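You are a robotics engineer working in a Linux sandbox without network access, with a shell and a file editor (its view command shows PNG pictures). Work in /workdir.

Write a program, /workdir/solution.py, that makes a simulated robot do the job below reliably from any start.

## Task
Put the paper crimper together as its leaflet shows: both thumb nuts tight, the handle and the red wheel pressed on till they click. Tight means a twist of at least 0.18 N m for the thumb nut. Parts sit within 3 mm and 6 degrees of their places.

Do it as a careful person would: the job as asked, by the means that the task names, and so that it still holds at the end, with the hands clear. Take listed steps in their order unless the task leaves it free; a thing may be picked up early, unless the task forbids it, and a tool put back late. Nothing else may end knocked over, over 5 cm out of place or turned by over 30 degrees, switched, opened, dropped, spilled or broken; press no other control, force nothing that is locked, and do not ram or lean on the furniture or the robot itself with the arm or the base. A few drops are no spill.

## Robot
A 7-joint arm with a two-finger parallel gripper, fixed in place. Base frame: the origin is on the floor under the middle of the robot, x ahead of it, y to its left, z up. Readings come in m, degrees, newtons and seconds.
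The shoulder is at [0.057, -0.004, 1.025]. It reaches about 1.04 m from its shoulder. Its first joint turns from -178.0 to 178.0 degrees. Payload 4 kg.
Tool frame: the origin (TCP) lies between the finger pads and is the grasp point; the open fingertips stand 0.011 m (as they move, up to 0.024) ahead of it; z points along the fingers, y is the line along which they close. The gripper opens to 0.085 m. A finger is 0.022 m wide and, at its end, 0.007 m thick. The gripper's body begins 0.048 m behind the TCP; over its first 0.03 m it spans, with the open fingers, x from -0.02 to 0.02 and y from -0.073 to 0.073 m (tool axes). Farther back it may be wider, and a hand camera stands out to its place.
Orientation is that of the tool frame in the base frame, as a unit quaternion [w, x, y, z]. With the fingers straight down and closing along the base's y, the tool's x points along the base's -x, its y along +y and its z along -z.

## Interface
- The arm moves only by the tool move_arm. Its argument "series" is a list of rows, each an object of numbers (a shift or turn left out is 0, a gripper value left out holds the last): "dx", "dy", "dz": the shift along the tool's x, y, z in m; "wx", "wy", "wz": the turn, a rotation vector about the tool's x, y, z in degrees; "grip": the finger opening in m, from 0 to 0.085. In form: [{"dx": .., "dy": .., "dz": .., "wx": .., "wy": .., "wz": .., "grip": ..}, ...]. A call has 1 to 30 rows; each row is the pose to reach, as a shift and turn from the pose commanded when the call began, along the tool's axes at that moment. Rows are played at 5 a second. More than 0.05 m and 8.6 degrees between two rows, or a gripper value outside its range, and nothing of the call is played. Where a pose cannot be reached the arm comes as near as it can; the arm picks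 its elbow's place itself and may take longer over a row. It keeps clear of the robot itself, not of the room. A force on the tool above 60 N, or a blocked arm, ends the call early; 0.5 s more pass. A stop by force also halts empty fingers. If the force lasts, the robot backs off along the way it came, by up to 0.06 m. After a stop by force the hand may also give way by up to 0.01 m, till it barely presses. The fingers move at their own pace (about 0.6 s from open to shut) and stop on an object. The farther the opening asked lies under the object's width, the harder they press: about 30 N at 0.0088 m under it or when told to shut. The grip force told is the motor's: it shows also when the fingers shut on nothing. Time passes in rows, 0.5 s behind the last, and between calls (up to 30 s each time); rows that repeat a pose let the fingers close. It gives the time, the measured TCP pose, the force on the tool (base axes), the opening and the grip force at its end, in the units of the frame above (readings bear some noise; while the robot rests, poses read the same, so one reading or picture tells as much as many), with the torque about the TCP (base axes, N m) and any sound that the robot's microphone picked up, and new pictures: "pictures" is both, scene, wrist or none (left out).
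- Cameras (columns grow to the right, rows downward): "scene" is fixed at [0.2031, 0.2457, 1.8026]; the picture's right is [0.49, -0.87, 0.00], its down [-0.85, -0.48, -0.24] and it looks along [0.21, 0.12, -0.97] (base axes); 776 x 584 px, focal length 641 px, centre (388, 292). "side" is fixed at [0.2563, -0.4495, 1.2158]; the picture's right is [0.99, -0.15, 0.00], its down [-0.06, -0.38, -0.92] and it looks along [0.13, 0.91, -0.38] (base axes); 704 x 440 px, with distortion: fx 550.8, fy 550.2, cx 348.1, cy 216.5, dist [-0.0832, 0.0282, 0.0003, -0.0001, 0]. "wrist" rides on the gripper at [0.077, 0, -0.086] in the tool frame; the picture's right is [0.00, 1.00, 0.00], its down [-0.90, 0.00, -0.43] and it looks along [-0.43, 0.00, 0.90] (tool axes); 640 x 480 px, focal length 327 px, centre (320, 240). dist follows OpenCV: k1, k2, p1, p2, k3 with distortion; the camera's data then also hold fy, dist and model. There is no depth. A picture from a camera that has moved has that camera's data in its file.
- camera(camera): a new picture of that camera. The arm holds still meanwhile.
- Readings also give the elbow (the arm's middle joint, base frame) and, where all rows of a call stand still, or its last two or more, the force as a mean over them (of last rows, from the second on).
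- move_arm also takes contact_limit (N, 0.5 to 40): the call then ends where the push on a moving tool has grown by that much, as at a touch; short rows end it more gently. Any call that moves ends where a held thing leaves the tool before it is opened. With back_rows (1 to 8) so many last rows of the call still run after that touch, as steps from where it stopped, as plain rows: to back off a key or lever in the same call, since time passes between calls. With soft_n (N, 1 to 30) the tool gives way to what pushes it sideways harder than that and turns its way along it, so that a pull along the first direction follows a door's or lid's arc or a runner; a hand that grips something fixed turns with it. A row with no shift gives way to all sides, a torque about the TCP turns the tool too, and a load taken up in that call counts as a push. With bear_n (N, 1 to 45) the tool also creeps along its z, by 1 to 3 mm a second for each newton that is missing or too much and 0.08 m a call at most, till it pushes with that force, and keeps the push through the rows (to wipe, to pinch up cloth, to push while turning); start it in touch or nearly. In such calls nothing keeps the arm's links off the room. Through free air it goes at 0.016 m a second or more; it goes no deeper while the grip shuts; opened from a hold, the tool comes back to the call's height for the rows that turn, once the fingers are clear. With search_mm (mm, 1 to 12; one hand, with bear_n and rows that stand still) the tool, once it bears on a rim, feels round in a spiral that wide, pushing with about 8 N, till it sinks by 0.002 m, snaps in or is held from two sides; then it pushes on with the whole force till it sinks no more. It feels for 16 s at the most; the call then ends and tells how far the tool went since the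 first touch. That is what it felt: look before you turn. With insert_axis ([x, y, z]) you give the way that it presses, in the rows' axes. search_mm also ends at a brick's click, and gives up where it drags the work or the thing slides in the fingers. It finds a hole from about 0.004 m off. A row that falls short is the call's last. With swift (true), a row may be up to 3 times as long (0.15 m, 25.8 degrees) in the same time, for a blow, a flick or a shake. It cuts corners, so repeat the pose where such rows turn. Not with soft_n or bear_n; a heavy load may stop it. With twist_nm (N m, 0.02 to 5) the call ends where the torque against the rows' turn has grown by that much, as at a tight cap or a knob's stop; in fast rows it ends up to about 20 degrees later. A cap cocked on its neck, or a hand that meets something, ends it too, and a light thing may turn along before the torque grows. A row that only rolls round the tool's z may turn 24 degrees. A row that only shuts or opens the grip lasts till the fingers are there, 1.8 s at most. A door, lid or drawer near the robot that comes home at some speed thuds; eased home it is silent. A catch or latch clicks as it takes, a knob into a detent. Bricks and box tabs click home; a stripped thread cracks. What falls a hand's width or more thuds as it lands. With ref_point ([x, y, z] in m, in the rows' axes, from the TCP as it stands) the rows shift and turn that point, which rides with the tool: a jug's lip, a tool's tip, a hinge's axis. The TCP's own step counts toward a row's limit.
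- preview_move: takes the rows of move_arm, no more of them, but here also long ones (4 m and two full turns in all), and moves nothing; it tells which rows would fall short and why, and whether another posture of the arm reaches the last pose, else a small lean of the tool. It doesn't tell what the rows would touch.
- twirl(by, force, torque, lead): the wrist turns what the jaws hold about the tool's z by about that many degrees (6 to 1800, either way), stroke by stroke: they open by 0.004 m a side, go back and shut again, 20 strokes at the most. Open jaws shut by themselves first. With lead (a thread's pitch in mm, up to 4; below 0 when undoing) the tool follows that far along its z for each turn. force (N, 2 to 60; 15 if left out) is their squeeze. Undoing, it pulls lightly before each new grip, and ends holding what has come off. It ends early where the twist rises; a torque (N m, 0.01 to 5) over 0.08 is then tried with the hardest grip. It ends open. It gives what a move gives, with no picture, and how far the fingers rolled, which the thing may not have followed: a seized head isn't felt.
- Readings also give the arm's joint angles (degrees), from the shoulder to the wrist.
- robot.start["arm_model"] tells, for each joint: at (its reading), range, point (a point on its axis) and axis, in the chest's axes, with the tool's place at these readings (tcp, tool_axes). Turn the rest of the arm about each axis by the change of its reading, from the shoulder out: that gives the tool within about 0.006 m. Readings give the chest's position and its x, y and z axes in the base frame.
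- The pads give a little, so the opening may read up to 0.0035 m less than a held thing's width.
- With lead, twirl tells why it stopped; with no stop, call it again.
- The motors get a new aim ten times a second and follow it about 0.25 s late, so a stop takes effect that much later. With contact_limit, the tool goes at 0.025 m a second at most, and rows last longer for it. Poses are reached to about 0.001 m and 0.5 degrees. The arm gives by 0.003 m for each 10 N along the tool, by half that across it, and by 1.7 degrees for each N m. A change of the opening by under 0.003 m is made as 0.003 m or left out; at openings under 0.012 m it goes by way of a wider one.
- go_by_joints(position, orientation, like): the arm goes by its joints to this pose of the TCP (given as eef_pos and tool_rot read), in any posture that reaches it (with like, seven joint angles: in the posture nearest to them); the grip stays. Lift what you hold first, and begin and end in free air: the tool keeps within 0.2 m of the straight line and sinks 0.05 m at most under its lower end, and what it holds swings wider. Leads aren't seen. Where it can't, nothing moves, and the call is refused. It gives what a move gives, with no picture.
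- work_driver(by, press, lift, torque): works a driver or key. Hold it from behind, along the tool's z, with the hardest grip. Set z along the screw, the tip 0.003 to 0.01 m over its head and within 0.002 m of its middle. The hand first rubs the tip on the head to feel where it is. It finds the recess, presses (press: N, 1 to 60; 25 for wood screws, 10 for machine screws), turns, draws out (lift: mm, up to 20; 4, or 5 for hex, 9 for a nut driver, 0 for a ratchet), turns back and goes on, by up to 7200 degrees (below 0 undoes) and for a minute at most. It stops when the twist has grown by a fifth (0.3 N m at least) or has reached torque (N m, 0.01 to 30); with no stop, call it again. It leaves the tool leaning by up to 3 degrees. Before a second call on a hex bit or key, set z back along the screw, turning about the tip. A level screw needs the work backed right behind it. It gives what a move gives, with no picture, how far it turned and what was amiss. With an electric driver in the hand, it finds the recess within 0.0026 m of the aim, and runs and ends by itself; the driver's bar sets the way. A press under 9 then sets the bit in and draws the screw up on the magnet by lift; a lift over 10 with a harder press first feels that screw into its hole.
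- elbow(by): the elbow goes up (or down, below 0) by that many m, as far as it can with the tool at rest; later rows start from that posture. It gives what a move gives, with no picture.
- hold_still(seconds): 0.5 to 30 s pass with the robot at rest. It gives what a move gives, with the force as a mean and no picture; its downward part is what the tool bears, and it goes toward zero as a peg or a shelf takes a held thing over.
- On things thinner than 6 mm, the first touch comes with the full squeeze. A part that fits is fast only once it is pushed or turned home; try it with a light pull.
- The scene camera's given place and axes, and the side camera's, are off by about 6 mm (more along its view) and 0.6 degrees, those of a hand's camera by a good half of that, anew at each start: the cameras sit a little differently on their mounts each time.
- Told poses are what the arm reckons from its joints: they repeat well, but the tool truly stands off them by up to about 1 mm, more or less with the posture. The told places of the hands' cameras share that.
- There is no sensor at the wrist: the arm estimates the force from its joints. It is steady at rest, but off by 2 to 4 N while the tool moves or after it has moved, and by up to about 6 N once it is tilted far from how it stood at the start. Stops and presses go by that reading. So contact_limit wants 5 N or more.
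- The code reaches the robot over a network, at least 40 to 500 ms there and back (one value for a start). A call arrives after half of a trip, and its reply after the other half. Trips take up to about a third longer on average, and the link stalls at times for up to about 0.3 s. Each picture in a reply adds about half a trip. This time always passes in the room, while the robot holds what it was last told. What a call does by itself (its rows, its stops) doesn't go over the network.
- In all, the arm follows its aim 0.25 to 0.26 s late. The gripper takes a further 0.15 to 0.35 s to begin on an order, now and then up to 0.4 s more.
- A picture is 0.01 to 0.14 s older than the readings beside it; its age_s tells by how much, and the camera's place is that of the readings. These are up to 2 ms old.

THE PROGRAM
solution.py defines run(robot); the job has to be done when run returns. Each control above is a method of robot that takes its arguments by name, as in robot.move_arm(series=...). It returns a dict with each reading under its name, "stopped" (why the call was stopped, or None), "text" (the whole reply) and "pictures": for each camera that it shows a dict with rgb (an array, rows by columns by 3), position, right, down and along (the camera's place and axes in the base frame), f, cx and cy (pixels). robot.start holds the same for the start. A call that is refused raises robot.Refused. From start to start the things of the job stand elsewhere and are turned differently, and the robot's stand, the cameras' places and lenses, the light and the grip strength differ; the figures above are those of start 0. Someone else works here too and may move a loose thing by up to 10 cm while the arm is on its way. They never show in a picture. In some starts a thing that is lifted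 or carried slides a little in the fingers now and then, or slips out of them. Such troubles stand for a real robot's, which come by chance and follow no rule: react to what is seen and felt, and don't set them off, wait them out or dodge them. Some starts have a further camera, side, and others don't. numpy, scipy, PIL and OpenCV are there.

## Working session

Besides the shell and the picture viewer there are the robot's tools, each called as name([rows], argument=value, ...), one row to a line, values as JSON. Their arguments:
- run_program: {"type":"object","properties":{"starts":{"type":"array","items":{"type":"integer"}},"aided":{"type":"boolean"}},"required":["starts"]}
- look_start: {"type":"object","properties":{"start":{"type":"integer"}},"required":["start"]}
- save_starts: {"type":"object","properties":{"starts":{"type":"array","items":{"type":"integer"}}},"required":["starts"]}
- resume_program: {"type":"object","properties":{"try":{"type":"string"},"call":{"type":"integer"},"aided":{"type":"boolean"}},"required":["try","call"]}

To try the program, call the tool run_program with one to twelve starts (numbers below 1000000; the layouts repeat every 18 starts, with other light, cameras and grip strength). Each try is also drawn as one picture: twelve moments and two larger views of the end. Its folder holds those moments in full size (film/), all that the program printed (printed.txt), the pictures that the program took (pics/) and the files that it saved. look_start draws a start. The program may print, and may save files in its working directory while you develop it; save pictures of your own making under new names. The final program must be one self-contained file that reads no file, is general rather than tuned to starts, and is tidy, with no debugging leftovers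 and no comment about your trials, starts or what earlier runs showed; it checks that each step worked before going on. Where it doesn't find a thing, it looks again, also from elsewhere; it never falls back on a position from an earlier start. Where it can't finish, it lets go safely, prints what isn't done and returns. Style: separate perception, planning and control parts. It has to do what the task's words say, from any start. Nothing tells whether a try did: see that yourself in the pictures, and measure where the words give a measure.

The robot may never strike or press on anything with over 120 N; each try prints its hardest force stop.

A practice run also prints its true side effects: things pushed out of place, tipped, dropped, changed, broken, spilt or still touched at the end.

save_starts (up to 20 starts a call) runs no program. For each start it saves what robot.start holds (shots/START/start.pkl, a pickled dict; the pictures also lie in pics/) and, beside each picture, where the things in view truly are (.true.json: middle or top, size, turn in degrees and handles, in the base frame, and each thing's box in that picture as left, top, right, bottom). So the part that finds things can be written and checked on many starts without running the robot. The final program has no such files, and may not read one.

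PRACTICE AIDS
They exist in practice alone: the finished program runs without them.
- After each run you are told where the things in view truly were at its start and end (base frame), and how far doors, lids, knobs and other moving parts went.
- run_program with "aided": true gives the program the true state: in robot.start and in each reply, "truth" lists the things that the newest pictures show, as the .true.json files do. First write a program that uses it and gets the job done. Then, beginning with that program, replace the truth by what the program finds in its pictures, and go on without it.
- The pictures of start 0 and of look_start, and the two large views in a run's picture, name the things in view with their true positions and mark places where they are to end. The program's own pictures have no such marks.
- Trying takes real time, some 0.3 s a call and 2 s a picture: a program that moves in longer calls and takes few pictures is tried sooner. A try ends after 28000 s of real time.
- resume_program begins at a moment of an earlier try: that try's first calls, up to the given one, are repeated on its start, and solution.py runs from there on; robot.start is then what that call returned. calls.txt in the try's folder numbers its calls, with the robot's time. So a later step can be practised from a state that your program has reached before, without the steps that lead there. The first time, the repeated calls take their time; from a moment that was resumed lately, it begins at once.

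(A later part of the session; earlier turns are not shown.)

```bash
cd /workdir; cat p/3_perception.py
```

```text
# ======================================================================================================================
# Perception
# ======================================================================================================================

class View:
    """A picture with its camera. For the wrist camera it also knows the tool's pose and the fingers' gap."""

    def __init__(self, picture, mount=None, gap=None, shift=(0, 0, 0)):
        rgb = picture["rgb"]
        self.f, self.middle = picture["f"], np.array([picture["cx"], picture["cy"]]) - 0.5
        if picture.get("dist") is not None:
            lens = np.array([[self.f, 0, self.middle[0]], [0, picture.get("fy", self.f), self.middle[1]], [0, 0, 1]])
            pinhole = lens.copy()
            pinhole[1, 1] = self.f
            rgb = cv2.undistort(rgb, lens, np.array(picture["dist"], float), None, pinhole)
        self.image = cv2.GaussianBlur(rgb.astype(np.float32), (0, 0), 0.6)
        self.size = np.array(rgb.shape[1::-1])
        axes = np.array([picture["right"], picture["down"], picture["along"]]).T
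        self.camera = Pose(np.add(picture["position"], shift), Rotation.from_matrix(axes).as_matrix())
        self.tool, self.hand, self.layers = None, [], {}
        if mount is not None:
            self.tool = self.camera @ CAMERA_MOUNT.inv()
            self.camera = self.tool @ mount
            self.hand = [(shape, self.tool) for shape in hand_shapes(round(gap / MM))[:2]]

    def project(self, points):
        q = self.camera.inv() @ points
        return q[..., :2] / np.maximum(q[..., 2:], 1e-3) * self.f + self.middle

    def frames(self, points, border=6):
        """Which of the points fall inside the picture."""
        pixels = self.project(points)
        ahead = (points - self.camera.p) @ self.camera.R[:, 2] > 0.04
        return ahead & (pixels > border).all(-1) & (pixels < self.size - border).all(-1)

    def sees(self, points, others=()):
        """Which of the points are in the picture and hidden neither by the hand nor by the other things."""
        seen = self.frames(points)
        for shape, pose in self.hand + [(thing.kind.shape, thing.pose) for thing in others]:
            if seen.any() and self.may_hide(shape, pose, points):
                local = pose.inv()
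                seen[seen] = ~shape.hides(local @ self.camera.p, local @ points[seen])
        return seen

    def may_hide(self, shape, pose, points):
        sight, to_shape = unit(points - self.camera.p), pose @ shape.centre - self.camera.p
        return np.linalg.norm(np.cross(sight, to_shape), axis=1).min() < shape.radius

    def pixel_size(self, point):
        return float((point - self.camera.p) @ self.camera.R[:, 2]) / self.f

    def layer(self, name):
        """A map of how much each pixel has a colour (0 to 1), or the picture's structure tensor."""
        if not self.layers:
            self.layers = colour_layers(self.image)
            gx, gy = (cv2.Sobel(self.image, cv2.CV_32F, *order, scale=1 / 8) for order in ((1, 0), (0, 1)))
            self.layers["tensor"] = np.dstack([(gx * gx).sum(2), 2 * (gx * gy).sum(2), (gy * gy).sum(2)])
            self.layers["clear"] = np.ones(self.image.shape[:2], np.float32)
            for shape, pose in self.hand:
                self.layers["clear"] *= 1 - cv2.dilate(self.silhouette(shape, pose), np.ones((7, 7)))
        return self.layers[name]

    def silhouette(self, shape, pose):
        mask = np.zeros(self.image.shape[:2], np.uint8)
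        for solid in shape.solids:
            pixels = np.clip(self.project(pose @ solid.corners), -4000, 4000)
            cv2.fillConvexPoly(mask, cv2.convexHull(np.round(pixels * 16).astype(np.int32)), 1, shift=4)
        return mask


def sample(layer, pixels):
    pixels = np.atleast_3d(pixels.astype(np.float32)) if pixels.ndim == 3 else pixels[None].astype(np.float32)
    return cv2.remap(layer, pixels, None, cv2.INTER_LINEAR)


def colour_layers(image):
    """Rates each pixel for each of the kit's colours, by chroma and by brightness against the bench and trays."""
    r, g, b = np.moveaxis(np.log(image + 8), 2, 0)
    redness, blueness, bright = r - g, b - g, image.max(2)
    blue = ramp(blueness, 0.1, 0.17) * ramp(-redness, -0.05, 0.03)
    plain = (1 - ramp(np.abs(blueness), 0.12, 0.2)) * (1 - ramp(np.abs(redness), 0.16, 0.24))
    ground = (bright > 80) & (bright < 235) & (redness < -0.02) & ((plain > 0.5) | (blue > 0.5))
    light = bright / (np.median(bright[ground]) if ground.sum() > 500 else 160)
    grain = np.sqrt(np.maximum(cv2.blur(light * light, (5, 5)) - cv2.blur(light, (5, 5)) ** 2, 0))
    grey = plain * ramp(light, 0.35, 0.5)
    glare = np.maximum(ramp(light, 1.15, 1.35), ramp(image[..., 1], 205, 230)) * (1 - blue)
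    layers = {"blue": blue * ramp(light, 0.25, 0.35),
              "teal": ramp(-redness, 0.15, 0.26) * ramp(-blueness, -0.15, -0.08) * ramp(blueness, -0.4, -0.3),
              "gold": np.maximum(ramp(-blueness, 0.15, 0.4) * ramp(-redness, -0.7, -0.5), 0.7 * glare),
              "red": ramp(redness, 0.3, 0.55) * ramp(blueness, -0.4, -0.25),
              "black": ramp(-light, -0.9, -0.4) * ramp(-blueness, -0.3, -0.2) * ramp(blueness, -0.4, -0.25)
              * (1 - ramp(np.abs(redness), 0.2, 0.3)),
              "white": grey * (0.5 + 0.5 * ramp(light, 1.08, 1.22)),
              "steel": plain * (0.5 + 0.5 * ramp(grain, 0.04, 0.1))}
    return {name: layer.astype(np.float32) for name, layer in layers.items()}


class Outline:
    """The edge points of a shape at a pose that a view shows, with their pixels and outward normals there."""

    def __init__(self, shape, pose, view, others=()):
        eye = pose.inv() @ view.camera.p
        points, tangents, outward, silhouette = shape.outline(eye)
        self.facing = len(points)
        seen = view.frames(pose @ points) if shape is OPEN_PADS.shape else view.sees(pose @ points, others)
        points, tangents, outward = points[seen], tangents[seen], outward[seen]
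        beyond = eye + (points + 1.2 * MM * outward - eye) * 3
        self.outer = silhouette[seen] & ~shape.hides(eye, beyond)
        self.points = pose @ points
        self.pixels = view.project(self.points)
        along = unit(view.project(pose @ (points + 1e-4 * tangents)) - self.pixels)
        normals = along[:, ::-1] * (1, -1)
        outwards = view.project(pose @ (points + 1e-4 * outward)) - self.pixels
        self.normals = normals * np.where((normals * outwards).sum(1) < 0, -1, 1)[:, None]

    def __len__(self):
        return len(self.points)

    @property
    def scant(self):
        return len(self) < max(20, 0.15 * self.facing) or self.outer.sum() < 8

    def weights(self):
        """Weights that sum to one and favour the rarer directions, so that a long thing's ends count too."""
        bins = (np.arctan2(self.normals[:, 1], self.normals[:, 0]) % np.pi * 12 / np.pi).astype(int) % 12
        crowd = ndimage.convolve1d(np.bincount(bins, minlength=12), [1, 2, 3, 2, 1], mode="wrap")
        weights = (1 + self.outer) / (crowd[bins] + 0.1 * crowd.max()) ** 0.8
        return weights / weights.sum()

    def match(self, view, reach):
        """For each point, how many pixels outward the picture's edge lies, and how far it is to be trusted."""
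        steps = np.arange(-reach - 1, reach + 1.01, 0.5)
        ray = self.pixels[:, None] + steps[:, None] * self.normals[:, None]
        along = (self.normals[:, ::-1] * (1, -1))[:, None]
        profile = sum(sample(view.image, ray + k * along) for k in (-1.2, 0, 1.2)) / 3
        slope, steps = np.linalg.norm(profile[:, 2:] - profile[:, :-2], axis=2), steps[1:-1]
        inner = slope[:, 1:-1]
        merit = inner * (inner >= slope[:, :-2]) * (inner > slope[:, 2:]) * np.exp(-0.8 * (steps[1:-1] / reach) ** 2)
        rows, best = np.arange(len(self)), merit.argmax(1) + 1
        before, peak, after = (slope[rows, best + k] for k in (-1, 0, 1))
        offsets = steps[best] + np.clip(0.25 * (before - after) / np.minimum(before - 2 * peak + after, -1e-6), -1, 1)
        return offsets, ramp(peak, 3, 13) * (merit.max(1) > 0)

    def support(self, view):
        """For each point, how well the picture bears it out, from 0 to 1."""
        offsets, trust = self.match(view, 2)
        slack = max(1, 0.5 * MM / view.pixel_size(self.points.mean(0)))
        return np.sqrt(trust) * ramp(-np.abs(offsets), -1.6 * slack, -0.7 * slack)

    def jacobian(self, view, origin):
        """How far each point moves outward, in pixels, for a nudge of the shape about an origin."""
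        q = view.camera.inv() @ self.points
        slopes = np.c_[self.normals, -(self.normals * q[:, :2]).sum(1) / q[:, 2]] * (view.f / q[:, 2:])
        slopes = slopes @ view.camera.R.T
        return np.c_[slopes, np.cross(self.points - origin, slopes)]


def stiffness(shift_mm, turn_degrees, axes=LEVEL, pivot=(0, 0, 0)):
    """The weight of a belief about a pose that is good to so many mm and degrees along the given axes, at a pivot
    that lies so far from the pose's origin."""
    weight = np.zeros((6, 6))
    weight[:3, :3] = axes @ np.diag((np.array(shift_mm, float) * MM) ** -2) @ axes.T
    weight[3:, 3:] = axes @ np.diag(np.radians(turn_degrees) ** -2) @ axes.T
    lever = np.eye(6)
    lever[:3, 3:] = np.cross(np.eye(3), pivot).T
    return lever.T @ weight @ lever


def robust_step(groups, weight, offset, reach):
    """The step that best meets groups of edge equations (jacobian, offsets, trust) and a belief that it is -offset."""
    step = np.zeros(len(offset))
    for _ in range(6):
        normal, pull = weight.copy(), -weight @ offset
        for jacobian, offsets, trust in groups:
            w = trust / (1 + ((offsets - jacobian @ step) / max(0.6, reach / 4)) ** 2) ** 2
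            w *= 4 * min(1, 100 / len(w))
            normal += (jacobian * w[:, None]).T @ jacobian
            pull += (jacobian * w[:, None]).T @ offsets
        step = np.linalg.solve(normal, pull)
    return step


def fit(shape, start, views, belief, others=(), reaches=(4, 3, 2, 2), prior=None):
    """Moves a shape from a pose till its edges lie on those in the views. belief ties it to the prior pose.
    The silhouette may lie a fraction of a pixel too far out or in, all round."""
    pose, prior, weight = start, prior or start, block_diag(belief, 0.4 ** -2)
    for reach in reaches:
        outlines = [(Outline(shape, pose, view, others), view) for view in views]
        groups = [(np.c_[o.jacobian(view, pose.p), o.outer], *o.match(view, reach)) for o, view in outlines if len(o) > 10]
        pose = pose.nudged(robust_step(groups, weight, np.r_[pose.offset_from(prior), 0], reach)[:6])
    return pose


def rate(kind, pose, view, others=()):
    """How well a view bears out a thing at a pose, from 0 to 1: by its edges and by its colour."""
    outline = Outline(kind.shape, pose, view, others)
    if outline.scant:
        return 0.0
    inset = max(1.5, 1.5 * MM / view.pixel_size(pose.p))
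    pixels, normals = outline.pixels[outline.outer], outline.normals[outline.outer]
    inside = np.maximum(*(sample(view.layer(kind.colour), pixels - k * inset * normals) for k in (1, 2))).mean()
    return float(outline.weights() @ outline.support(view) * ramp(inside, 0.05, 0.5))


def evidence(kind, pose, views, others):
    """How many more of a thing's edge points the views bear out than chance would."""
    outlines = [(Outline(kind.shape, pose, view, others), view) for view in views]
    return sum((outline.support(view) - 0.35).sum() for outline, view in outlines if not outline.scant)


def right_way_round(kind, pose, views, others):
    """The pose or its lookalike, whichever the views show more of; in doubt, the one that is the right way up."""
    poses = [pose] if kind.lookalike is None else [pose, pose @ kind.lookalike]
    return max(poses, key=lambda p: evidence(kind, p, views, others) + 4 * p.R[2, 2] * (kind.axis is None))


def best_shift(kind, pose, view, shifts, others=()):
    """Of the shifts of a thing from a pose, the one that suits the view best: its score and the shifted pose."""
    outline = Outline(kind.shape, pose, view, others)
    if outline.scant:
        return -1.0, pose
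    some = slice(None, None, 1 + len(outline) // 200)
    normals, outer, weights = outline.normals[some], outline.outer[some], outline.weights()[some]
    pixels = view.project(outline.points[some] + shifts[:, None])
    squares = np.c_[normals[:, 0] ** 2, normals.prod(1), normals[:, 1] ** 2]
    slope = np.sqrt(np.maximum((sample(view.layer("tensor"), pixels) * squares).sum(2), 0))
    score = np.average(slope / (slope + 6), axis=1, weights=weights)
    if outer.any():
        colour, inset = view.layer(kind.colour), max(2, 1.5 * MM / view.pixel_size(pose.p))
        inside, outside = (sample(colour, pixels[:, outer] + k * inset * normals[outer]) for k in (-1, 1))
        score += 0.7 * np.average(inside - outside, axis=1, weights=weights[outer])
    return float(score.max()), pose.shifted(shifts[score.argmax()])


def grid(a, b, step):
    """Shifts on a square grid that reaches as far as two vectors do, to either side."""
    along, across = (np.arange(-n, n + 1)[:, None] * step * unit(v) for v in (a, b) for n in [int(np.linalg.norm(v) / step)])
    return (along[:, None] + across).reshape(-1, 3)


def plan_view(view, layer, height, middle, radius, cell):
    """A layer as it would look from straight above if all lay at one height, and which of its cells are seen."""
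    steps = np.arange(-int(radius / cell), int(radius / cell) + 1) * cell
    points = np.dstack([*np.meshgrid(middle[0] + steps, middle[1] + steps), np.full((len(steps),) * 2, height)])
    pixels = np.clip(view.project(points), -10, 4000)
    return points, sample(view.layer(layer), pixels), sample(view.layer("clear"), pixels) * view.frames(points, 1)


@lru_cache(maxsize=None)
def footprints(kind, rest_index, cell):
    """For each yaw, a resting thing's footprint and a band round it, as masks that sum to one."""
    half = int((kind.shape.radius + 12 * MM) / cell) + 2
    band = np.ones((2 * int(max(3 * MM, 0.07 * kind.shape.radius) / cell + 1) + 1,) * 2, np.uint8)
    prints, rest = [], kind.rests[rest_index]
    for yaw in kind.yaws(rest, 6 if kind.long else 15):
        pose = kind.resting(rest, yaw, np.zeros(3), 0)
        inside = np.zeros((2 * half + 1,) * 2, np.uint8)
        for solid in kind.shape.solids:
            corners = np.round(((pose @ solid.corners)[:, :2] / cell + half) * 16).astype(np.int32)
            cv2.fillConvexPoly(inside, cv2.convexHull(corners), 1, shift=4)
        around = cv2.dilate(inside, band, iterations=2) - cv2.dilate(inside, band if band.size > 9 else None)
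        prints.append((yaw, inside.astype(np.float32) / inside.sum(), around.astype(np.float32) / around.sum()))
    return prints


def likely_places(kind, rest_index, view, middle, radius, floor, count):
    """Places (with a yaw and a score) where a patch of the kind's colour has about its footprint."""
< truncated lines 269-331 >
.../ 35), []
    for view, floor in itertools.product(views, (BENCH, BENCH + 0.06)):
        for place, yaw, _ in likely_places(kind, 0, view, middle, radius, floor, 5):
            _, inside, around = next(print_ for print_ in footprints(kind, 0, cell) if print_[0] == yaw)
            ray = (place - view.camera.p) / (place[2] - view.camera.p[2])
            places = place + (np.arange(BENCH + 0.007, BENCH + 0.135, 0.003)[:, None] - place[2]) * ray
            scores = np.min([colour_share(kind, other, places, inside, cell) - colour_share(kind, other, places, around, cell)
                             for other in views], axis=0)
            found.append((scores.max(), places[scores.argmax()], yaw))
    kept = []
    for score, place, yaw in sorted(found, key=lambda f: -f[0]):
        if score > 0.12 and all(np.linalg.norm(place - other) > 0.02 for other, _ in kept):
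            kept.append((place, yaw))
    return kept


def colour_share(kind, view, places, mask, cell):
    """How much of a mask, laid level round each of the places, has the kind's colour in a view."""
    cells = (np.argwhere(mask > 0)[:, ::-1] - len(mask) // 2) * cell
    pixels = view.project(places[:, None] + np.c_[cells, np.zeros(len(cells))])
    return sample(view.layer(kind.colour), np.clip(pixels, -10, 4000)).mean(1)


ASKEW = stiffness((20, 20, 20), (15, 15, 15))
TILTS = [[LEVEL]] + [[turn(out, angle) for out, _ in ring(X, Y, count)] for angle, count in ((14, 6), (28, 8), (42, 10))]


def fit_askew(kind, start, views, others):
    """Fits a thing that may lie any way to several views."""
    pose = right_way_round(kind, fit(kind.shape, start, views, ASKEW, others, (6, 5, 4, 3, 2, 2)), views, others)
    return Thing(kind, pose, float(np.mean([rate(kind, pose, view, others) for view in views])), views)


def find_askew(kind, views, place, yaw, others):
    """The thing of a kind that two close views show at a place, however it lies there."""
    yaws = [yaw + k + t for k in (-10, -5, 0, 5, 10) for t in (0, 180)[:3 - len(kind.flips)]] if kind.long else None
    shifts = grid(X * max(0.011, 0.25 * kind.shape.radius), Y * 0.011, 1.1 * MM) @ turn(Z, yaw).T
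    best = Thing(kind, Pose(), 0.0)
    for tilts in TILTS:
        attitudes = [tilt @ turn(Z, y) @ rest for tilt in tilts for rest in kind.rests for y in yaws or kind.yaws(rest, 12)]
        for view, other in (views, views[::-1]):
            tried = [best_shift(kind, Pose(place - R @ kind.shape.centre, R), view, shifts, others) for R in attitudes]
            along = np.arange(-0.025, 0.025, MM)[:, None] * unit(place - view.camera.p)
            tried = [(score + again, pose) for score, start in sorted(tried, key=lambda t: -t[0])[:20]
                     for again, pose in [best_shift(kind, start, other, along, others)]]
            things = [fit_askew(kind, pose, views, others) for _, pose in sorted(tried, key=lambda t: -t[0])[:4]]
            best = max([best] + [thing for thing in things if thing.foot > BENCH - 3 * MM], key=lambda t: t.quality)
        if best.quality > 0.8:
            break
    return best


def overlap(a, b, margin=1.5 * MM):
    """Whether two things would fill the same space."""
    if np.linalg.norm(a.centre - b.centre) > a.kind.shape.radius + b.kind.shape.radius:
        return False
    small, large = sorted((a, b), key=lambda thing: thing.kind.shape.radius)
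    points = (large.pose.inv() @ small.pose) @ small.kind.shape.skin(4 * MM)
    return np.mean(large.kind.shape.distance(points) < margin) > 0.25


def find_frame(view, middle, radius):
    """The frame, known by its teal base and turned so that its red stripe is where the view shows it."""
    for frame in find(FRAME, view, middle, radius, lambda place: [BENCH], count=2, least=0.3):
        for flip in (LEVEL, turn(Z, 180)):
            pose = frame.pose @ Pose(R=flip)
            stripe = pose @ (np.array([(x, y, 12) for x in range(-24, 25, 6) for y in (-70, -66)]) * MM)
            if sample(view.layer("red"), view.project(stripe)).mean() > 0.35:
                return Thing(FRAME, pose, frame.quality)
    return None


def mount_by_pads(views):
    """The camera's place on the hand, by where views show the open pads."""
    fitted = []
    for view in views:
        axes = view.camera.R.T
        shifts = np.vstack([grid(0.012 * axes[0], 0.012 * axes[1], 0.6 * MM) + k * 3 * MM * axes[2] for k in range(-4, 5)])
        _, start = best_shift(OPEN_PADS, view.tool, view, shifts)
        pads = fit(OPEN_PADS.shape, start, [view], stiffness((5, 5, 5), (0.1, 0.1, 0.1)))
        fitted.append((rate(OPEN_PADS, pads, view), pads.inv() @ view.camera))
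    return max(fitted, key=lambda f: f[0])[1]


def calibrate(frame, views, mount, others):
    """Fits the frame's pose and the camera's place on the hand together, to the frame's edges in views from
    several sides and to the open pads in them. Gives both, and how well the views bear them out."""
    belief = block_diag(stiffness((30, 30, 1), (0.1, 0.1, 10)), stiffness((5, 5, 5), (0.6, 0.6, 0.6)))
    prior = Pose(np.r_[frame.p[:2], BENCH], turn(Z, frame.yaw))
    for reach in (9, 7, 5, 4, 3, 3, 2, 2):
        groups = []
        for view in views:
            view.camera = view.tool @ mount
            for kind, pose in ((FRAME, frame), (OPEN_PADS, view.tool)):
                outline = Outline(kind.shape, pose, view, others)
                if not outline.scant:
                    jacobian = np.c_[outline.jacobian(view, frame.p) * (kind is FRAME),
                                     -outline.jacobian(view, view.camera.p) @ block_diag(view.tool.R, view.tool.R)]
                    groups.append((jacobian, *outline.match(view, reach if kind is FRAME else min(reach, 3))))
        step = robust_step(groups, belief, np.r_[frame.offset_from(prior), mount.offset_from(CAMERA_MOUNT)], reach)
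        frame, mount = frame.nudged(step[:6]), mount.nudged(step[6:])
    return frame, mount, np.median([rate(FRAME, frame, view, others) for view in views])


def measure_frame(views, near, others):
    """The frame's pose, the camera's place on the hand and their quality, from views of the frame near a place."""
    mount = mount_by_pads(views)
    for view in views:
        view.camera = view.tool @ mount
    starts = [frame.pose for frame in (find_frame(view, near.p, 0.1) for view in views) if frame] + [near]
    return max((calibrate(start, views, mount, others) for start in starts), key=lambda fitted: fitted[2])


class Load:
    """A part in the fingers, with its pose in the tool frame. The wrist camera follows how it slides from there."""

    def __init__(self, thing, grasp, width, view, others):
        self.kind, self.grasp, self.width = thing.kind, grasp, width
        pose, grip = view.tool.inv() @ thing.pose, grasp.grip
        closing = pose.R @ grip.closing
        R = swing(closing, Y * np.sign(closing[1])) @ pose.R
        squared = Pose((pose @ grip.centre) * (1, 0, 1) - R @ grip.centre, R)
        self.pose, _ = self.measure(view, squared, (1, 0.15, 0.2), (0.3, 0.7, 0.3), others)
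        self.image, self.quality = self.measure(view, self.pose, (2, 0.3, 2), (0.7, 3, 0.7), others)
        self.taken = self.image.inv() @ self.pose

    def measure(self, view, start, shift_mm, turn_degrees, others):
        """The pose, in the tool frame, that fits a view best near a start, and how well it does."""
        start = view.tool @ start
        belief = stiffness(shift_mm, turn_degrees, view.tool.R, start.R @ self.grasp.grip.centre)
        pose = fit(self.kind.shape, start, [view], belief, others, (6, 4, 3, 2, 2))
        return view.tool.inv() @ self.kind.nearest_twin(pose, start), rate(self.kind, pose, view, others)

    def slides(self, view, others):
        """The likeliest poses that it may have slid and swung to between the pads."""
        shifts = (grid(0.016 * X, 0.012 * Z, 0.7 * MM) + 0.004 * Z) @ view.tool.R.T
        pivot = Pose(self.image @ self.grasp.grip.centre)
        swung = [view.tool @ pivot @ Pose(R=turn(Y, angle)) @ pivot.inv() @ self.image for angle in range(-44, 45, 4)]
        tried = sorted((best_shift(self.kind, pose, view, shifts, others) for pose in swung), key=lambda t: -t[0])
        return [view.tool.inv() @ pose for _, pose in tried[:4]]

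    def track(self, view, others):
        """Follows it in a view, if another pose suits that clearly better; tells whether it was seen well."""
        still = rate(self.kind, view.tool @ self.image, view, others)
        starts = [self.image] + (self.slides(view, others) if still < 0.85 * self.quality else [])
        image, quality = max((self.measure(view, start, (2, 0.3, 2), (0.7, 4, 0.7), others) for start in starts),
                             key=lambda fitted: fitted[1] - 10 * self.kind.misfit(fitted[0], self.image))
        slid = quality > max(still + 0.15, 0.8 * self.quality)
        log("load", self.kind.name, (self.pose @ self.grasp.grip.centre - self.grasp.hand.inv() @ self.grasp.grip.centre) * 1e3, "SLID" if slid else "slide", (image @ self.grasp.grip.centre - self.image @ self.grasp.grip.centre) * 1e3, np.degrees(image.offset_from(self.image)[3:]), "q", np.array([self.quality, still, quality]))
        if slid:
            self.image, self.pose = image, image @ self.taken
        return slid or still > 0.5 * self.quality


class Scene:
    """What is known to be where."""

    def __init__(self):
        self.frame, self.anchor, self.trays, self.loose, self.seated = None, None, [], [], []

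    def mounted(self):
        return [Thing(seat.kind, self.frame.pose @ seat.pose) for seat in self.seated]

    def things(self, but=None):
        return [thing for thing in [self.frame] + self.trays + self.loose + self.mounted() if thing is not but]

    def leaflet(self):
        return Thing(LEAFLET, self.frame.pose @ LEAFLET_STAND)

    def to_mount(self, kind):
        return sum(seat.kind is kind and seat not in self.seated for seat in SEATS)

    def missing(self, kind, sure=0.0):
        return self.to_mount(kind) - sum(thing.kind is kind and thing.quality > sure for thing in self.loose)

    def floors(self, kind, place):
        """The heights that a thing of a kind may rest on at a place, the likeliest first."""
        if (np.abs(self.frame.pose.inv() @ place)[:2] < FRAME.shape.solids[0].half[:2]).all():
            return [BENCH + FRAME.shape.solids[0].corners[:, 2].max(), BENCH]
        for tray in self.trays:
            inset = (tray.kind.shape.solids[0].half - np.abs(tray.pose.inv() @ place))[:2].min()
            if inset > -8 * MM:
                return [BENCH + TRAY_RIM] * (kind is BRIDGE) + [BENCH + TRAY_FLOOR] + [BENCH] * int(inset < 8 * MM)
        return [BENCH] + [BENCH + TRAY_FLOOR] * (len(self.trays) < len(TRAYS))

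    def fits_in(self, thing):
        """Whether a thing has room beside the frame, what is mounted on it, and the leaflet."""
        return not any(overlap(thing, other, -MM) for other in [self.frame, self.leaflet()] + self.mounted())

    def search(self, kind, view, middle, radius, count, rests):
        fixed = [self.frame] + self.mounted()
        return list(filter(self.fits_in, find(kind, view, middle, radius, partial(self.floors, kind), fixed, count, rests)))

    def note(self, thing):
        """Enters a loose thing in place of those that it overlaps; of each kind only the best seen are kept."""
        kept = sorted([other for other in self.loose if not overlap(thing, other)] + [thing], key=lambda t: -t.quality)
        self.loose = []
        for other in kept:
            if self.missing(other.kind) > 0:
                self.loose.append(other)

    def survey(self, view, middle):
        """Adds the trays and loose parts that a view shows round a place."""
        for kind in TRAYS:
            self.trays += find(kind, view, middle, 0.14, lambda place: [BENCH], [self.frame], least=0.35)
        trays, self.trays = sorted(self.trays, key=lambda tray: -tray.quality), []
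        for tray in trays:
            if all(tray.kind is not other.kind and np.linalg.norm(tray.centre - other.centre) > 0.2 for other in self.trays):
                self.trays.append(tray)
        for kind in filter(self.to_mount, PARTS):
            for thing in self.search(kind, view, middle, 0.25, self.to_mount(kind), kind.usual):
                if all(thing.quality > other.quality for other in self.loose if overlap(thing, other)):
                    self.note(thing)

    def confirm(self, thing, view):
        """A loose thing as a close view shows it, or None when it isn't there."""
        self.loose.remove(thing)
        if thing.views:
            seen = fit_askew(thing.kind, thing.pose, thing.views + [view], self.things())
            found = [seen] * (rate(seen.kind, seen.pose, view, self.things()) > 0.45)
        else:
            found = self.search(thing.kind, view, thing.centre, 0.03, 1, len(thing.kind.rests))
        for seen in found:
            self.note(seen)
        return next(iter(found), None)

    def strays(self, kind, views, middle):
        """The patches of a kind's colour round a place that no known part accounts for."""
        alike = [thing for thing in self.loose + self.mounted() if thing.kind.colour == kind.colour]
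        return [(place, yaw) for place, yaw in patches(kind, views, middle, 0.18)
                if (self.leaflet().pose.inv() @ place)[1] < 0.03
                and all(thing.kind.shape.distance(thing.pose.inv() @ place[None])[0] > 5 * MM for thing in alike)]

    def place_frame(self, pose):
        self.anchor = Pose(np.r_[pose.p[:2], BENCH], turn(Z, pose.yaw))
        self.frame = Thing(FRAME, self.anchor)

    def track_frame(self, view, others=()):
        """Fits the frame anew to a close view; tells how well the view bears it out."""
        others = self.mounted() + list(others)
        belief = stiffness((1, 1, 0.5), (0.1, 0.1, 0.25))
        pose = fit(FRAME.shape, self.frame.pose, [view], belief, others, (5, 3, 2, 2), self.anchor)
        self.frame = Thing(FRAME, pose, rate(FRAME, pose, view, others))
        return self.frame.quality

    def at_seat(self, seat, view):
        """The part that a view shows at a seat or on its way into it."""
        kind, frame, others = seat.kind, self.frame.pose, self.things()
        shifts = -np.arange(0, seat.travel + 2 * MM, 0.7 * MM)[:, None] * (frame.R @ seat.way)
        attitudes = [LEVEL] + [turn(Z, 180)] * (kind is FLUTED)
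        starts = [frame @ seat.pose] + [best_shift(kind, frame @ seat.pose @ Pose(R=R), view, shifts, others)[1] for R in attitudes]
        belief = stiffness((0.7, 0.7, 2), (1.5, 1.5, 1.5), frame.R @ swing(Z, -seat.way))
        poses = [fit(kind.shape, start, [view], belief, others) for start in starts]
        things = [Thing(kind, pose, rate(kind, pose, view, others)) for pose in poses]
        return max(things, key=lambda thing: thing.quality + 0.1 * (thing is things[0]))
```

```bash
cd /workdir; cat p/4_planning.py p/5_control.py
```

```text
# ======================================================================================================================
# Planning
# ======================================================================================================================

SHOULDER = np.array([0.06, 0, 1.025])
UPPER_ARM, FOREARM, WRIST_TO_TCP = 0.4208, 0.3144, 0.3095
REACH = 0.727
REGRIP_COST = 2.5
FINGERS_DOWN = turn(Y, 180)


def joint_angles(tool):
    """The joints' angles for a tool pose, with the elbow upright."""
    wrist = tool.p - WRIST_TO_TCP * tool.R[:, 2] - SHOULDER
    span = min(np.linalg.norm(wrist), REACH)
    base = np.arctan2(wrist[1], wrist[0])
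    elbow = np.arccos(np.clip((span ** 2 - UPPER_ARM ** 2 - FOREARM ** 2) / (2 * UPPER_ARM * FOREARM), -1, 1))
    shoulder = (np.arctan2(np.hypot(*wrist[:2]), wrist[2])
                - np.arctan2(FOREARM * np.sin(elbow), UPPER_ARM + FOREARM * np.cos(elbow)))
    cb, sb, cp, sp = np.cos(base), np.sin(base), np.cos(shoulder + elbow), np.sin(shoulder + elbow)
    rest = np.array([[cb * cp, sb * cp, -sp], [-sb, cb, 0], [cb * sp, sb * sp, cp]]) @ tool.R
    return np.degrees([base, shoulder, 0, elbow, -np.arctan2(rest[1, 2], rest[0, 2]),
                       np.arccos(np.clip(rest[2, 2], -1, 1)), -np.arctan2(-rest[2, 1], rest[2, 0])])


def attitude(q):
    """The tool's rotation at these joint angles."""
    return turn(Z, q[0]) @ turn(Y, q[1] + q[3]) @ turn(Z, -q[4]) @ turn(Y, q[5]) @ turn(Z, 180 - q[6])


def stretch(tool):
    return np.linalg.norm(tool.p - WRIST_TO_TCP * tool.R[:, 2] - SHOULDER)


def lean(tool):
    return np.degrees(np.arccos(np.clip(-tool.R[2, 2], -1, 1)))


def strain(tool):
    """How awkward a pose is for the arm: 0 when it is easy, infinite when it is beyond it."""
    if lean(tool) > 67 or stretch(tool) > REACH:
        return np.inf
    q = np.abs(joint_angles(tool))
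    if q[3] > 141 or not 12 < q[5] < 111 or q[4] > 120 or q[6] > 166:
        return np.inf
    return (2 * ramp(stretch(tool), 0.69, REACH) + ramp(q[3], 122, 141) + 2 * ramp(-q[5], -28, -10) + ramp(q[5], 100, 111)
            + 3 * ramp(q[4], 70, 120) + 1.5 * ramp(q[6], 125, 166) + 0.2 * q[6] / 180)


def within_reach(tool):
    """The pose, drawn in toward the shoulder as far as the arm's length asks."""
    wrist = tool.p - WRIST_TO_TCP * tool.R[:, 2] - SHOULDER
    excess = np.hypot(*wrist[:2]) - np.sqrt(max((REACH + 2 * MM) ** 2 - wrist[2] ** 2, 0.01))
    return tool.shifted(-max(excess, 0) * unit(wrist * (1, 1, 0)))


class Obstacles:
    """The things that the hand has to keep clear of, as points on their surfaces."""
    CELL = 0.005

    def __init__(self, scene, but=None):
        things = scene.things(but) + [scene.leaflet()] if scene.frame else []
        spacings = [(12 if thing.kind is LEAFLET else 5 if thing.kind in TRAYS else 3) * MM for thing in things]
        self.clouds = [SHOULDER[None]] + [t.pose @ t.kind.shape.skin(spacing) for t, spacing in zip(things, spacings)]
        self.middles = np.array([(cloud.min(0) + cloud.max(0)) / 2 for cloud in self.clouds])
        self.radii = np.array([np.linalg.norm(np.ptp(cloud, axis=0)) / 2 for cloud in self.clouds])

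    def plus(self, thing):
        """These obstacles and one more."""
        more = copy.copy(self)
        more.clouds = self.clouds + [thing.pose @ thing.kind.shape.skin(3 * MM)]
        more.middles, more.radii = np.vstack([self.middles, thing.centre]), np.r_[self.radii, thing.kind.shape.radius]
        return more

    def clearance(self, shape, pose, enough):
        """How far a shape at a pose stays from the obstacles and the bench; no more than enough is told."""
        corners = pose @ shape.corners
        low, high = corners.min(0) - enough, corners.max(0) + enough
        gaps = np.linalg.norm(self.middles - np.clip(self.middles, low, high), axis=1)
        least = min(enough, corners[:, 2].min() - BENCH)
        for index in np.flatnonzero(gaps < self.radii):
            cloud = self.clouds[index]
            near = cloud[((cloud > low) & (cloud < high)).all(1)]
            if len(near):
                least = min(least, shape.distance(pose.inv() @ near).min())
        return least

    def crowding(self, tool, gap):
        """How cramped the hand is at a pose: 0 with room to spare, infinite when it might touch."""
        cost = 0
        for shape, (least, enough) in zip(hand_shapes(round(gap / MM)), ((1.2, 3), (2.5, 6), (6, 15))):
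            room = self.clearance(shape, tool, enough * MM) / MM
            if room < least:
                return np.inf
            cost += ramp(-room, -enough, -least)
        return cost

    def heights(self, margin):
        """A map of the highest point within a margin of each cell, over 2.4 m round the robot."""
        points = np.vstack(self.clouds)
        tops = np.full((480, 480), BENCH, np.float32)
        np.maximum.at(tops, self.cells(points), points[:, 2])
        return cv2.dilate(tops, np.ones((2 * int(margin / self.CELL) + 1,) * 2, np.uint8))

    def cells(self, points):
        return tuple(np.clip(np.round(points[:, :2] / self.CELL).astype(int) + 240, 0, 479).T)


def route(start, roll, goal, obstacles, gap, load=None):
    """Waypoints from one pose to another, over the obstacles, with the wrist turning as its joints allow. roll is
    the last joint's angle at the start, and load the held thing, in the tool frame."""
    points = np.vstack([shape.skin(0.012) for shape in hand_shapes(round(gap / MM))]
                       + ([load.pose @ load.kind.shape.skin(0.008)] if load else []))
    tops, steps = obstacles.heights(0.02), np.linspace(0, 1, 31)
    first, last = joint_angles(start), joint_angles(goal)
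    first[6] += 360 * round((roll - first[6]) / 360)
    poses = [Pose(start.p + t * (goal.p - start.p), attitude(first + t * (last - first))) for t in steps]
    poses[0], poses[-1] = start, goal
    lift = np.zeros(len(steps))
    for _ in range(2):
        lifted = [within_reach(pose.shifted(up * Z)) @ points for pose, up in zip(poses, lift)]
        lift = roof(np.maximum(lift + [(tops[obstacles.cells(p)] - p[:, 2]).max() + 0.018 for p in lifted], 0))
    return [start] + [within_reach(pose.shifted(up * Z)) for pose, up in zip(poses, lift)] + [goal]


def roof(values):
    """The lowest line over the values that has no dip."""
    top, at = values.copy(), np.arange(len(values))
    for i, j in itertools.combinations(at, 2):
        top[i:j + 1] = np.maximum(top[i:j + 1], np.interp(at[i:j + 1], (i, j), (values[i], values[j])))
    return top


def viewpoint(target, distance, roll, obstacles, heading=None):
    """An easy tool pose from which the wrist camera has a target clear of the fingers, along a heading if given."""
    options = []
    for yaw in range(0, 360, 15) if heading is None else heading + np.arange(-45, 46, 15):
        for tilt in (0, -15, 15, -30, 30):
            R = turn(Z, yaw) @ turn(Y, -tilt) @ FINGERS_DOWN
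            pose = Pose(target - R @ (CAMERA_MOUNT @ (distance * (Z - 0.17 * Y))), R)
            detour = abs(joint_angles(pose)[6] - roll) / 120 if heading is None else abs(yaw - heading) / 20
            options.append((strain(pose) + abs(tilt) / 15 + detour, pose))
    for cost, pose in sorted(options, key=lambda option: option[0]):
        if cost < np.inf and obstacles.crowding(pose.shifted(-0.02 * Z), FULL_OPENING) < 1:
            return pose
    return None


class Grasp:
    """How a part is moved: by which grip, with the tool where in the part's own frame, from which pose to which
    (each as the twin that suits the hand), and with what opening the fingers come up to it."""

    def __init__(self, grip, hand, source, target, back, gap, cost):
        self.grip, self.hand, self.source, self.target = grip, hand, source, target
        self.back, self.gap, self.cost, self.direct = back, gap, cost, True


def hand_poses(kind):
    """Every way to hold a part: the grip, the tool's pose in the part's frame, and a cost."""
    for grip in kind.grips:
        across = np.roll(grip.closing, 1)
        rolled_alike = kind.axis is not None and abs(kind.axis @ grip.closing) > 0.5
        for side, angle in itertools.product(SIDES, [0] if rolled_alike else range(0, 360, 15)):
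            y, z = side * grip.closing, turn(grip.closing, angle) @ across
            for rank, bite in enumerate(grip.bites):
                hand = Pose(grip.centre + (bite - fingertip(grip.width)) * z, np.c_[np.cross(y, z), y, z])
                yield grip, hand, grip.cost + 0.5 * rank


class Station:
    """One end of a move: a part's pose there, what is round it, and where the hand comes from."""

    def __init__(self, thing, obstacles, back, upright=False):
        self.kind, self.back, self.upright = thing.kind, back, upright
        self.obstacles = obstacles.plus(thing)
        self.twins = [thing.kind.turned(thing.pose, thing.pose.R @ twin) for twin in thing.kind.twins()]
        self.ups = np.array([twin.R[2] for twin in self.twins])
        self.steady = thing.kind.axis is None or abs(thing.pose.R[2] @ thing.kind.axis) > 0.9

    def options(self, hand):
        """The twins that the arm can serve with the hand placed so on the part, with their costs, easiest first."""
        options = []
        for index in np.flatnonzero(self.ups @ hand.R[:, 2] < (-0.995 if self.upright else -0.2)):
            tool = self.twins[index] @ hand
            cost = strain(tool) + 1.2 * (lean(tool) / 30) ** 1.5
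            if cost < np.inf and strain(tool.shifted(self.back)) < np.inf:
                options.append((cost, self.twins[index]))
        return sorted(options, key=lambda option: option[0])

    def best(self, options, hand, grip, plays):
        """The cheapest of the options that leaves the hand room: its cost, its twin, and the fingers' opening."""
        best = (np.inf, None, None)
        for (cost, twin), (rank, play) in itertools.product(options, enumerate(plays)):
            tool, gap = twin @ hand, min(grip.width + 2 * play, FULL_OPENING)
            cost += 0.4 * rank
            for back, opening in ((0, grip.width + 6 * MM), (0, gap), (0.3, gap), (0.6, gap), (1, gap)):
                if cost < best[0]:
                    cost += self.obstacles.crowding(tool.shifted(back * self.back), opening) * (0.5 if back == 0 else 0.1)
            if cost < best[0]:
                best = (cost, twin, gap)
        return best


def plan_grasp(source, target):
    """The best grasp that takes a part from one station to another, or None."""
    candidates = []
    for grip, hand, cost in hand_poses(source.kind):
        picks = source.options(hand)
        places = picks and target.options(hand)
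        if places:
            candidates.append((cost + picks[0][0] + places[0][0], cost, grip, hand, picks, places))
    best = None
    for least, cost, grip, hand, picks, places in sorted(candidates, key=lambda candidate: candidate[0]):
        if best and least >= best.cost:
            break
        pick_cost, pick, gap = source.best(picks, hand, grip, (9 * MM, 5 * MM))
        if pick_cost < np.inf:
            place_cost, place, _ = target.best(places, hand, grip, (4 * MM,))
            if cost + pick_cost + place_cost < (best.cost if best else np.inf):
                best = Grasp(grip, hand, pick, place, source.back, gap, cost + pick_cost + place_cost)
    return best


def loose_station(scene, thing):
    obstacles = Obstacles(scene, but=thing)
    top = obstacles.heights(0.01)[obstacles.cells(thing.pose @ thing.kind.shape.skin(0.008))].max()
    return Station(thing, obstacles, max(0.04, top + 0.015 - thing.foot) * Z)


def seat_station(scene, seat, leaving):
    frame = scene.frame.pose
    part = Thing(seat.kind, frame @ seat.pose.shifted(-seat.short * seat.way))
    back = -(seat.travel + 0.015) * frame.R @ seat.way
    return Station(part, Obstacles(scene, but=leaving), back, upright=seat.kind is NUT)


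def spare_stations(scene, thing):
    """The ways to lay a part down for a new grip, at a clear and handy spot of the fittings tray or the bench."""
    kind, obstacles = thing.kind, Obstacles(scene, but=thing)
    spots = [(tray.pose @ shift, BENCH + TRAY_FLOOR) for tray in scene.trays if tray.kind is TRAYS[0]
             for shift in grid(0.1 * X, 0.1 * Y, 0.025)]
    spots += [(scene.frame.pose @ (x, -0.125, 0), BENCH) for x in (-0.05, 0, 0.05)]
    tops = obstacles.heights(kind.shape.radius + 0.01), obstacles.heights(kind.shape.radius + 0.04)

    def drawback(spot):
        near, far = (top[obstacles.cells(spot[0][None])][0] - spot[1] > 3 * MM for top in tops)
        return 1.0 * near + 0.06 * far + 0.1 * (spot[1] == BENCH) + abs(np.hypot(*spot[0][:2]) - 0.55)

    place, floor = min(spots, key=drawback)
    return [Station(Thing(kind, kind.resting(rest, yaw, place, floor)), obstacles, 0.04 * Z)
            for rest in kind.rests for yaw in kind.yaws(rest, 45)]


def plan_move(scene, thing, seat, regrips):
    """The first grasp of the best way to bring a part to its seat: directly, or by way of one or two new grips."""
    source, goal = loose_station(scene, thing), seat_station(scene, seat, thing)
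    best = plan_grasp(source, goal)
    if not regrips or best and best.cost < 2 * REGRIP_COST:
        return best
    stops, ahead = spare_stations(scene, thing), [(0, goal)]
    for usable in ([stop for stop in stops if stop.steady], stops):
        legs = [(plan_grasp(stop, station), cost, stop) for stop in usable for cost, station in ahead]
        ahead = sorted(((cost + leg.cost + REGRIP_COST, stop) for leg, cost, stop in legs if leg), key=lambda a: a[0])
        for cost, stop in ahead:
            first = plan_grasp(source, stop) if not best or cost < best.cost else None
            if first and (not best or cost + first.cost < best.cost):
                best, first.cost, first.direct = first, cost + first.cost, False
        if best:
            break
        ahead = [(0, goal)] + ahead[:2]
    return best


def hover_pose(grasp, kind):
    """The pose over a grasp from which the wrist camera has the whole part in its picture."""
    for height in grasp.back[2] + 0.03 * np.arange(1, 5):
        tool = within_reach((grasp.source @ grasp.hand).shifted(height * Z))
        corners = ((tool @ CAMERA_MOUNT).inv() @ grasp.source) @ kind.shape.corners
        if (np.abs(corners[:, :2]) < corners[:, 2:] * (0.88, 0.63)).all():
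            break
    return tool

# ======================================================================================================================
# Control
# ======================================================================================================================

ROWS_A_SECOND = 5


class Setback(Exception):
    """A step went wrong in a way that another attempt may mend."""


def paced(waypoints, stride):
    """Poses along the waypoints, one for each row, that start and end gently."""
    legs = [max(shift / stride, twist / 8) for shift, twist in map(Pose.distance, waypoints[1:], waypoints)]
    marks = np.r_[0, np.cumsum(legs)]
    count = int(np.ceil(marks[-1])) + 2
    speeds = np.minimum(3, np.minimum(np.arange(1, count + 1), np.arange(count, 0, -1)))
    poses = []
    for mark in np.cumsum(speeds) / speeds.sum() * marks[-1]:
        leg = min(np.searchsorted(marks, mark, side="right"), len(legs)) - 1
        share = (mark - marks[leg]) / max(legs[leg], 1e-9)
        poses.append(waypoints[leg].nudged(share * waypoints[leg + 1].offset_from(waypoints[leg])))
    return poses


class Arm:
    """The arm, its fingers, its camera and the part that it holds."""

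    def __init__(self, robot):
        self.robot, self.mount, self.load, self.clicks = robot, CAMERA_MOUNT, None, 0
        self.shift, self.bias = np.zeros(3), np.zeros(3)
        self.read(robot.start)

    def read(self, reply):
        """Takes in a reply's readings. The told pose is shifted so that the bench lies at its known height, and
        refined by the camera's finer data."""
        w, x, y, z = reply["tool_rot"]
        self.reply, self.gap, self.force = reply, reply["opening"], np.array(reply["contact_force"])
        self.tool = Pose(reply["eef_pos"] + self.bias + self.shift, Rotation.from_quat([x, y, z, w]).as_matrix())
        self.view, self.roll = None, reply["joint angles"][6]
        self.clicks += any(sound in reply["text"] for sound in ("snap", "click"))
        if "wrist" in (reply.get("pictures") or {}):
            self.take(reply["pictures"]["wrist"])
        return reply

    def take(self, picture):
        self.view = View(picture, self.mount, self.gap, self.shift)
        self.tool, self.bias = self.view.tool, self.view.tool.p - self.shift - self.reply["eef_pos"]

    def look(self):
        """The wrist camera's view from where the arm stands."""
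        if self.view is None:
            self.take(self.robot.camera(camera="wrist")["pictures"]["wrist"])
        return self.view

    def holding(self):
        return self.load is not None and self.gap > self.load.width - 5 * MM

    def play(self, poses, gap=None, look=False, **options):
        """Plays poses as rows, in as many calls as it takes; tells what stopped the arm, if anything did."""
        origin = self.tool
        for first in range(0, len(poses), 30):
            rows = []
            for pose in poses[first:first + 30]:
                step = (origin.inv() @ pose).offset_from(Pose())
                rows.append(dict(zip(("dx", "dy", "dz", "wx", "wy", "wz"), np.r_[step[:3], np.degrees(step[3:])].tolist())))
            if gap is not None:
                rows[0]["grip"] = float(np.clip(gap, 0, FULL_OPENING))
            if look and first + 30 >= len(poses):
                options["pictures"] = "wrist"
            reply = self.read(self.robot.move_arm(series=rows, **options))
            if self.load and not self.holding():
                raise Setback(f"the {self.load.kind.name} left the fingers")
            if reply["stopped"] or "out of reach" in reply["text"]:
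                return reply["stopped"] or "out of reach"
            origin = poses[first + len(rows) - 1]
        return None

    def follow(self, waypoints, gap=None, look=False, stride=0.044):
        """Moves through free air."""
        poses = paced([self.tool] + waypoints, stride)
        stop = self.play(poses + poses[-1:] * look, gap, look)
        if stop and self.tool.distance(waypoints[-1])[0] > 0.006:
            raise Setback(f"the arm stopped short ({stop})")

    def feel(self, legs, limit, look=False):
        """Moves straight to each leg's pose at its speed; tells whether the push on the tool grew by the limit."""
        poses = [self.tool]
        for goal, speed in legs:
            start, (shift, twist) = poses[-1], goal.distance(poses[-1])
            count = int(np.ceil(max(shift * ROWS_A_SECOND / speed, twist / 4, 1)))
            poses += [start.nudged(goal.offset_from(start) * (k + 1) / count) for k in range(count)]
        return self.play(poses[1:], look=look, contact_limit=limit) is not None

    def grip(self, gap, look=False):
        self.play([self.tool] * 2, gap, look)

    def let_go(self, back, look=False):
        """Opens the fingers a little and draws the hand back."""
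        gap, self.load = (self.load.width + 8 * MM if self.load else None), None
        self.play([self.tool] * 2 + paced([self.tool, within_reach(self.tool.shifted(back))], 0.025), gap, look)

    def shove(self, by):
        self.play([self.tool.shifted(by * share) for share in (1 / 3, 2 / 3, 1)])

    def press(self, way, depth, force):
        """Pushes along a way, harder step by step, till a click, the depth or the force is reached; then eases off."""
        start, idle, clicks, aimed = self.tool.p, self.force, self.clicks, 0
        while self.clicks == clicks and (idle - self.force) @ way < force and (self.tool.p - start) @ way < depth and aimed < 0.04:
            self.shove(3 * MM * way)
            aimed += 3 * MM
            log("press", aimed, (self.tool.p - start) * 1e3, self.force - idle, self.gap)
        self.shove(((self.tool.p - start) @ way - aimed) * way)

    def grope(self, way):
        """Feels round in a spiral for the hole or pin that the held part has missed, and pushes it in."""
        self.play([self.tool] * 3, bear_n=10, search_mm=4, insert_axis=(way @ self.tool.R).tolist())
        log("grope", self.reply.get("the tool went since the first touch"), self.force)

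    def twirl(self, degrees, torque):
        """Screws the nut between the fingers on, or off; tells whether the torque was reached."""
        lead = np.sign(degrees) * THREAD_PITCH_MM
        stop = self.read(self.robot.twirl(by=degrees, lead=float(lead), torque=torque))["stopped"]
        log("twirl", self.tool.p * 1e3, self.gap, self.reply.get("fingers rolled"), self.force)
        if stop and "nothing" in stop:
            raise Setback("the nut isn't between the fingers")
        return bool(stop) and "torque asked" in stop
```

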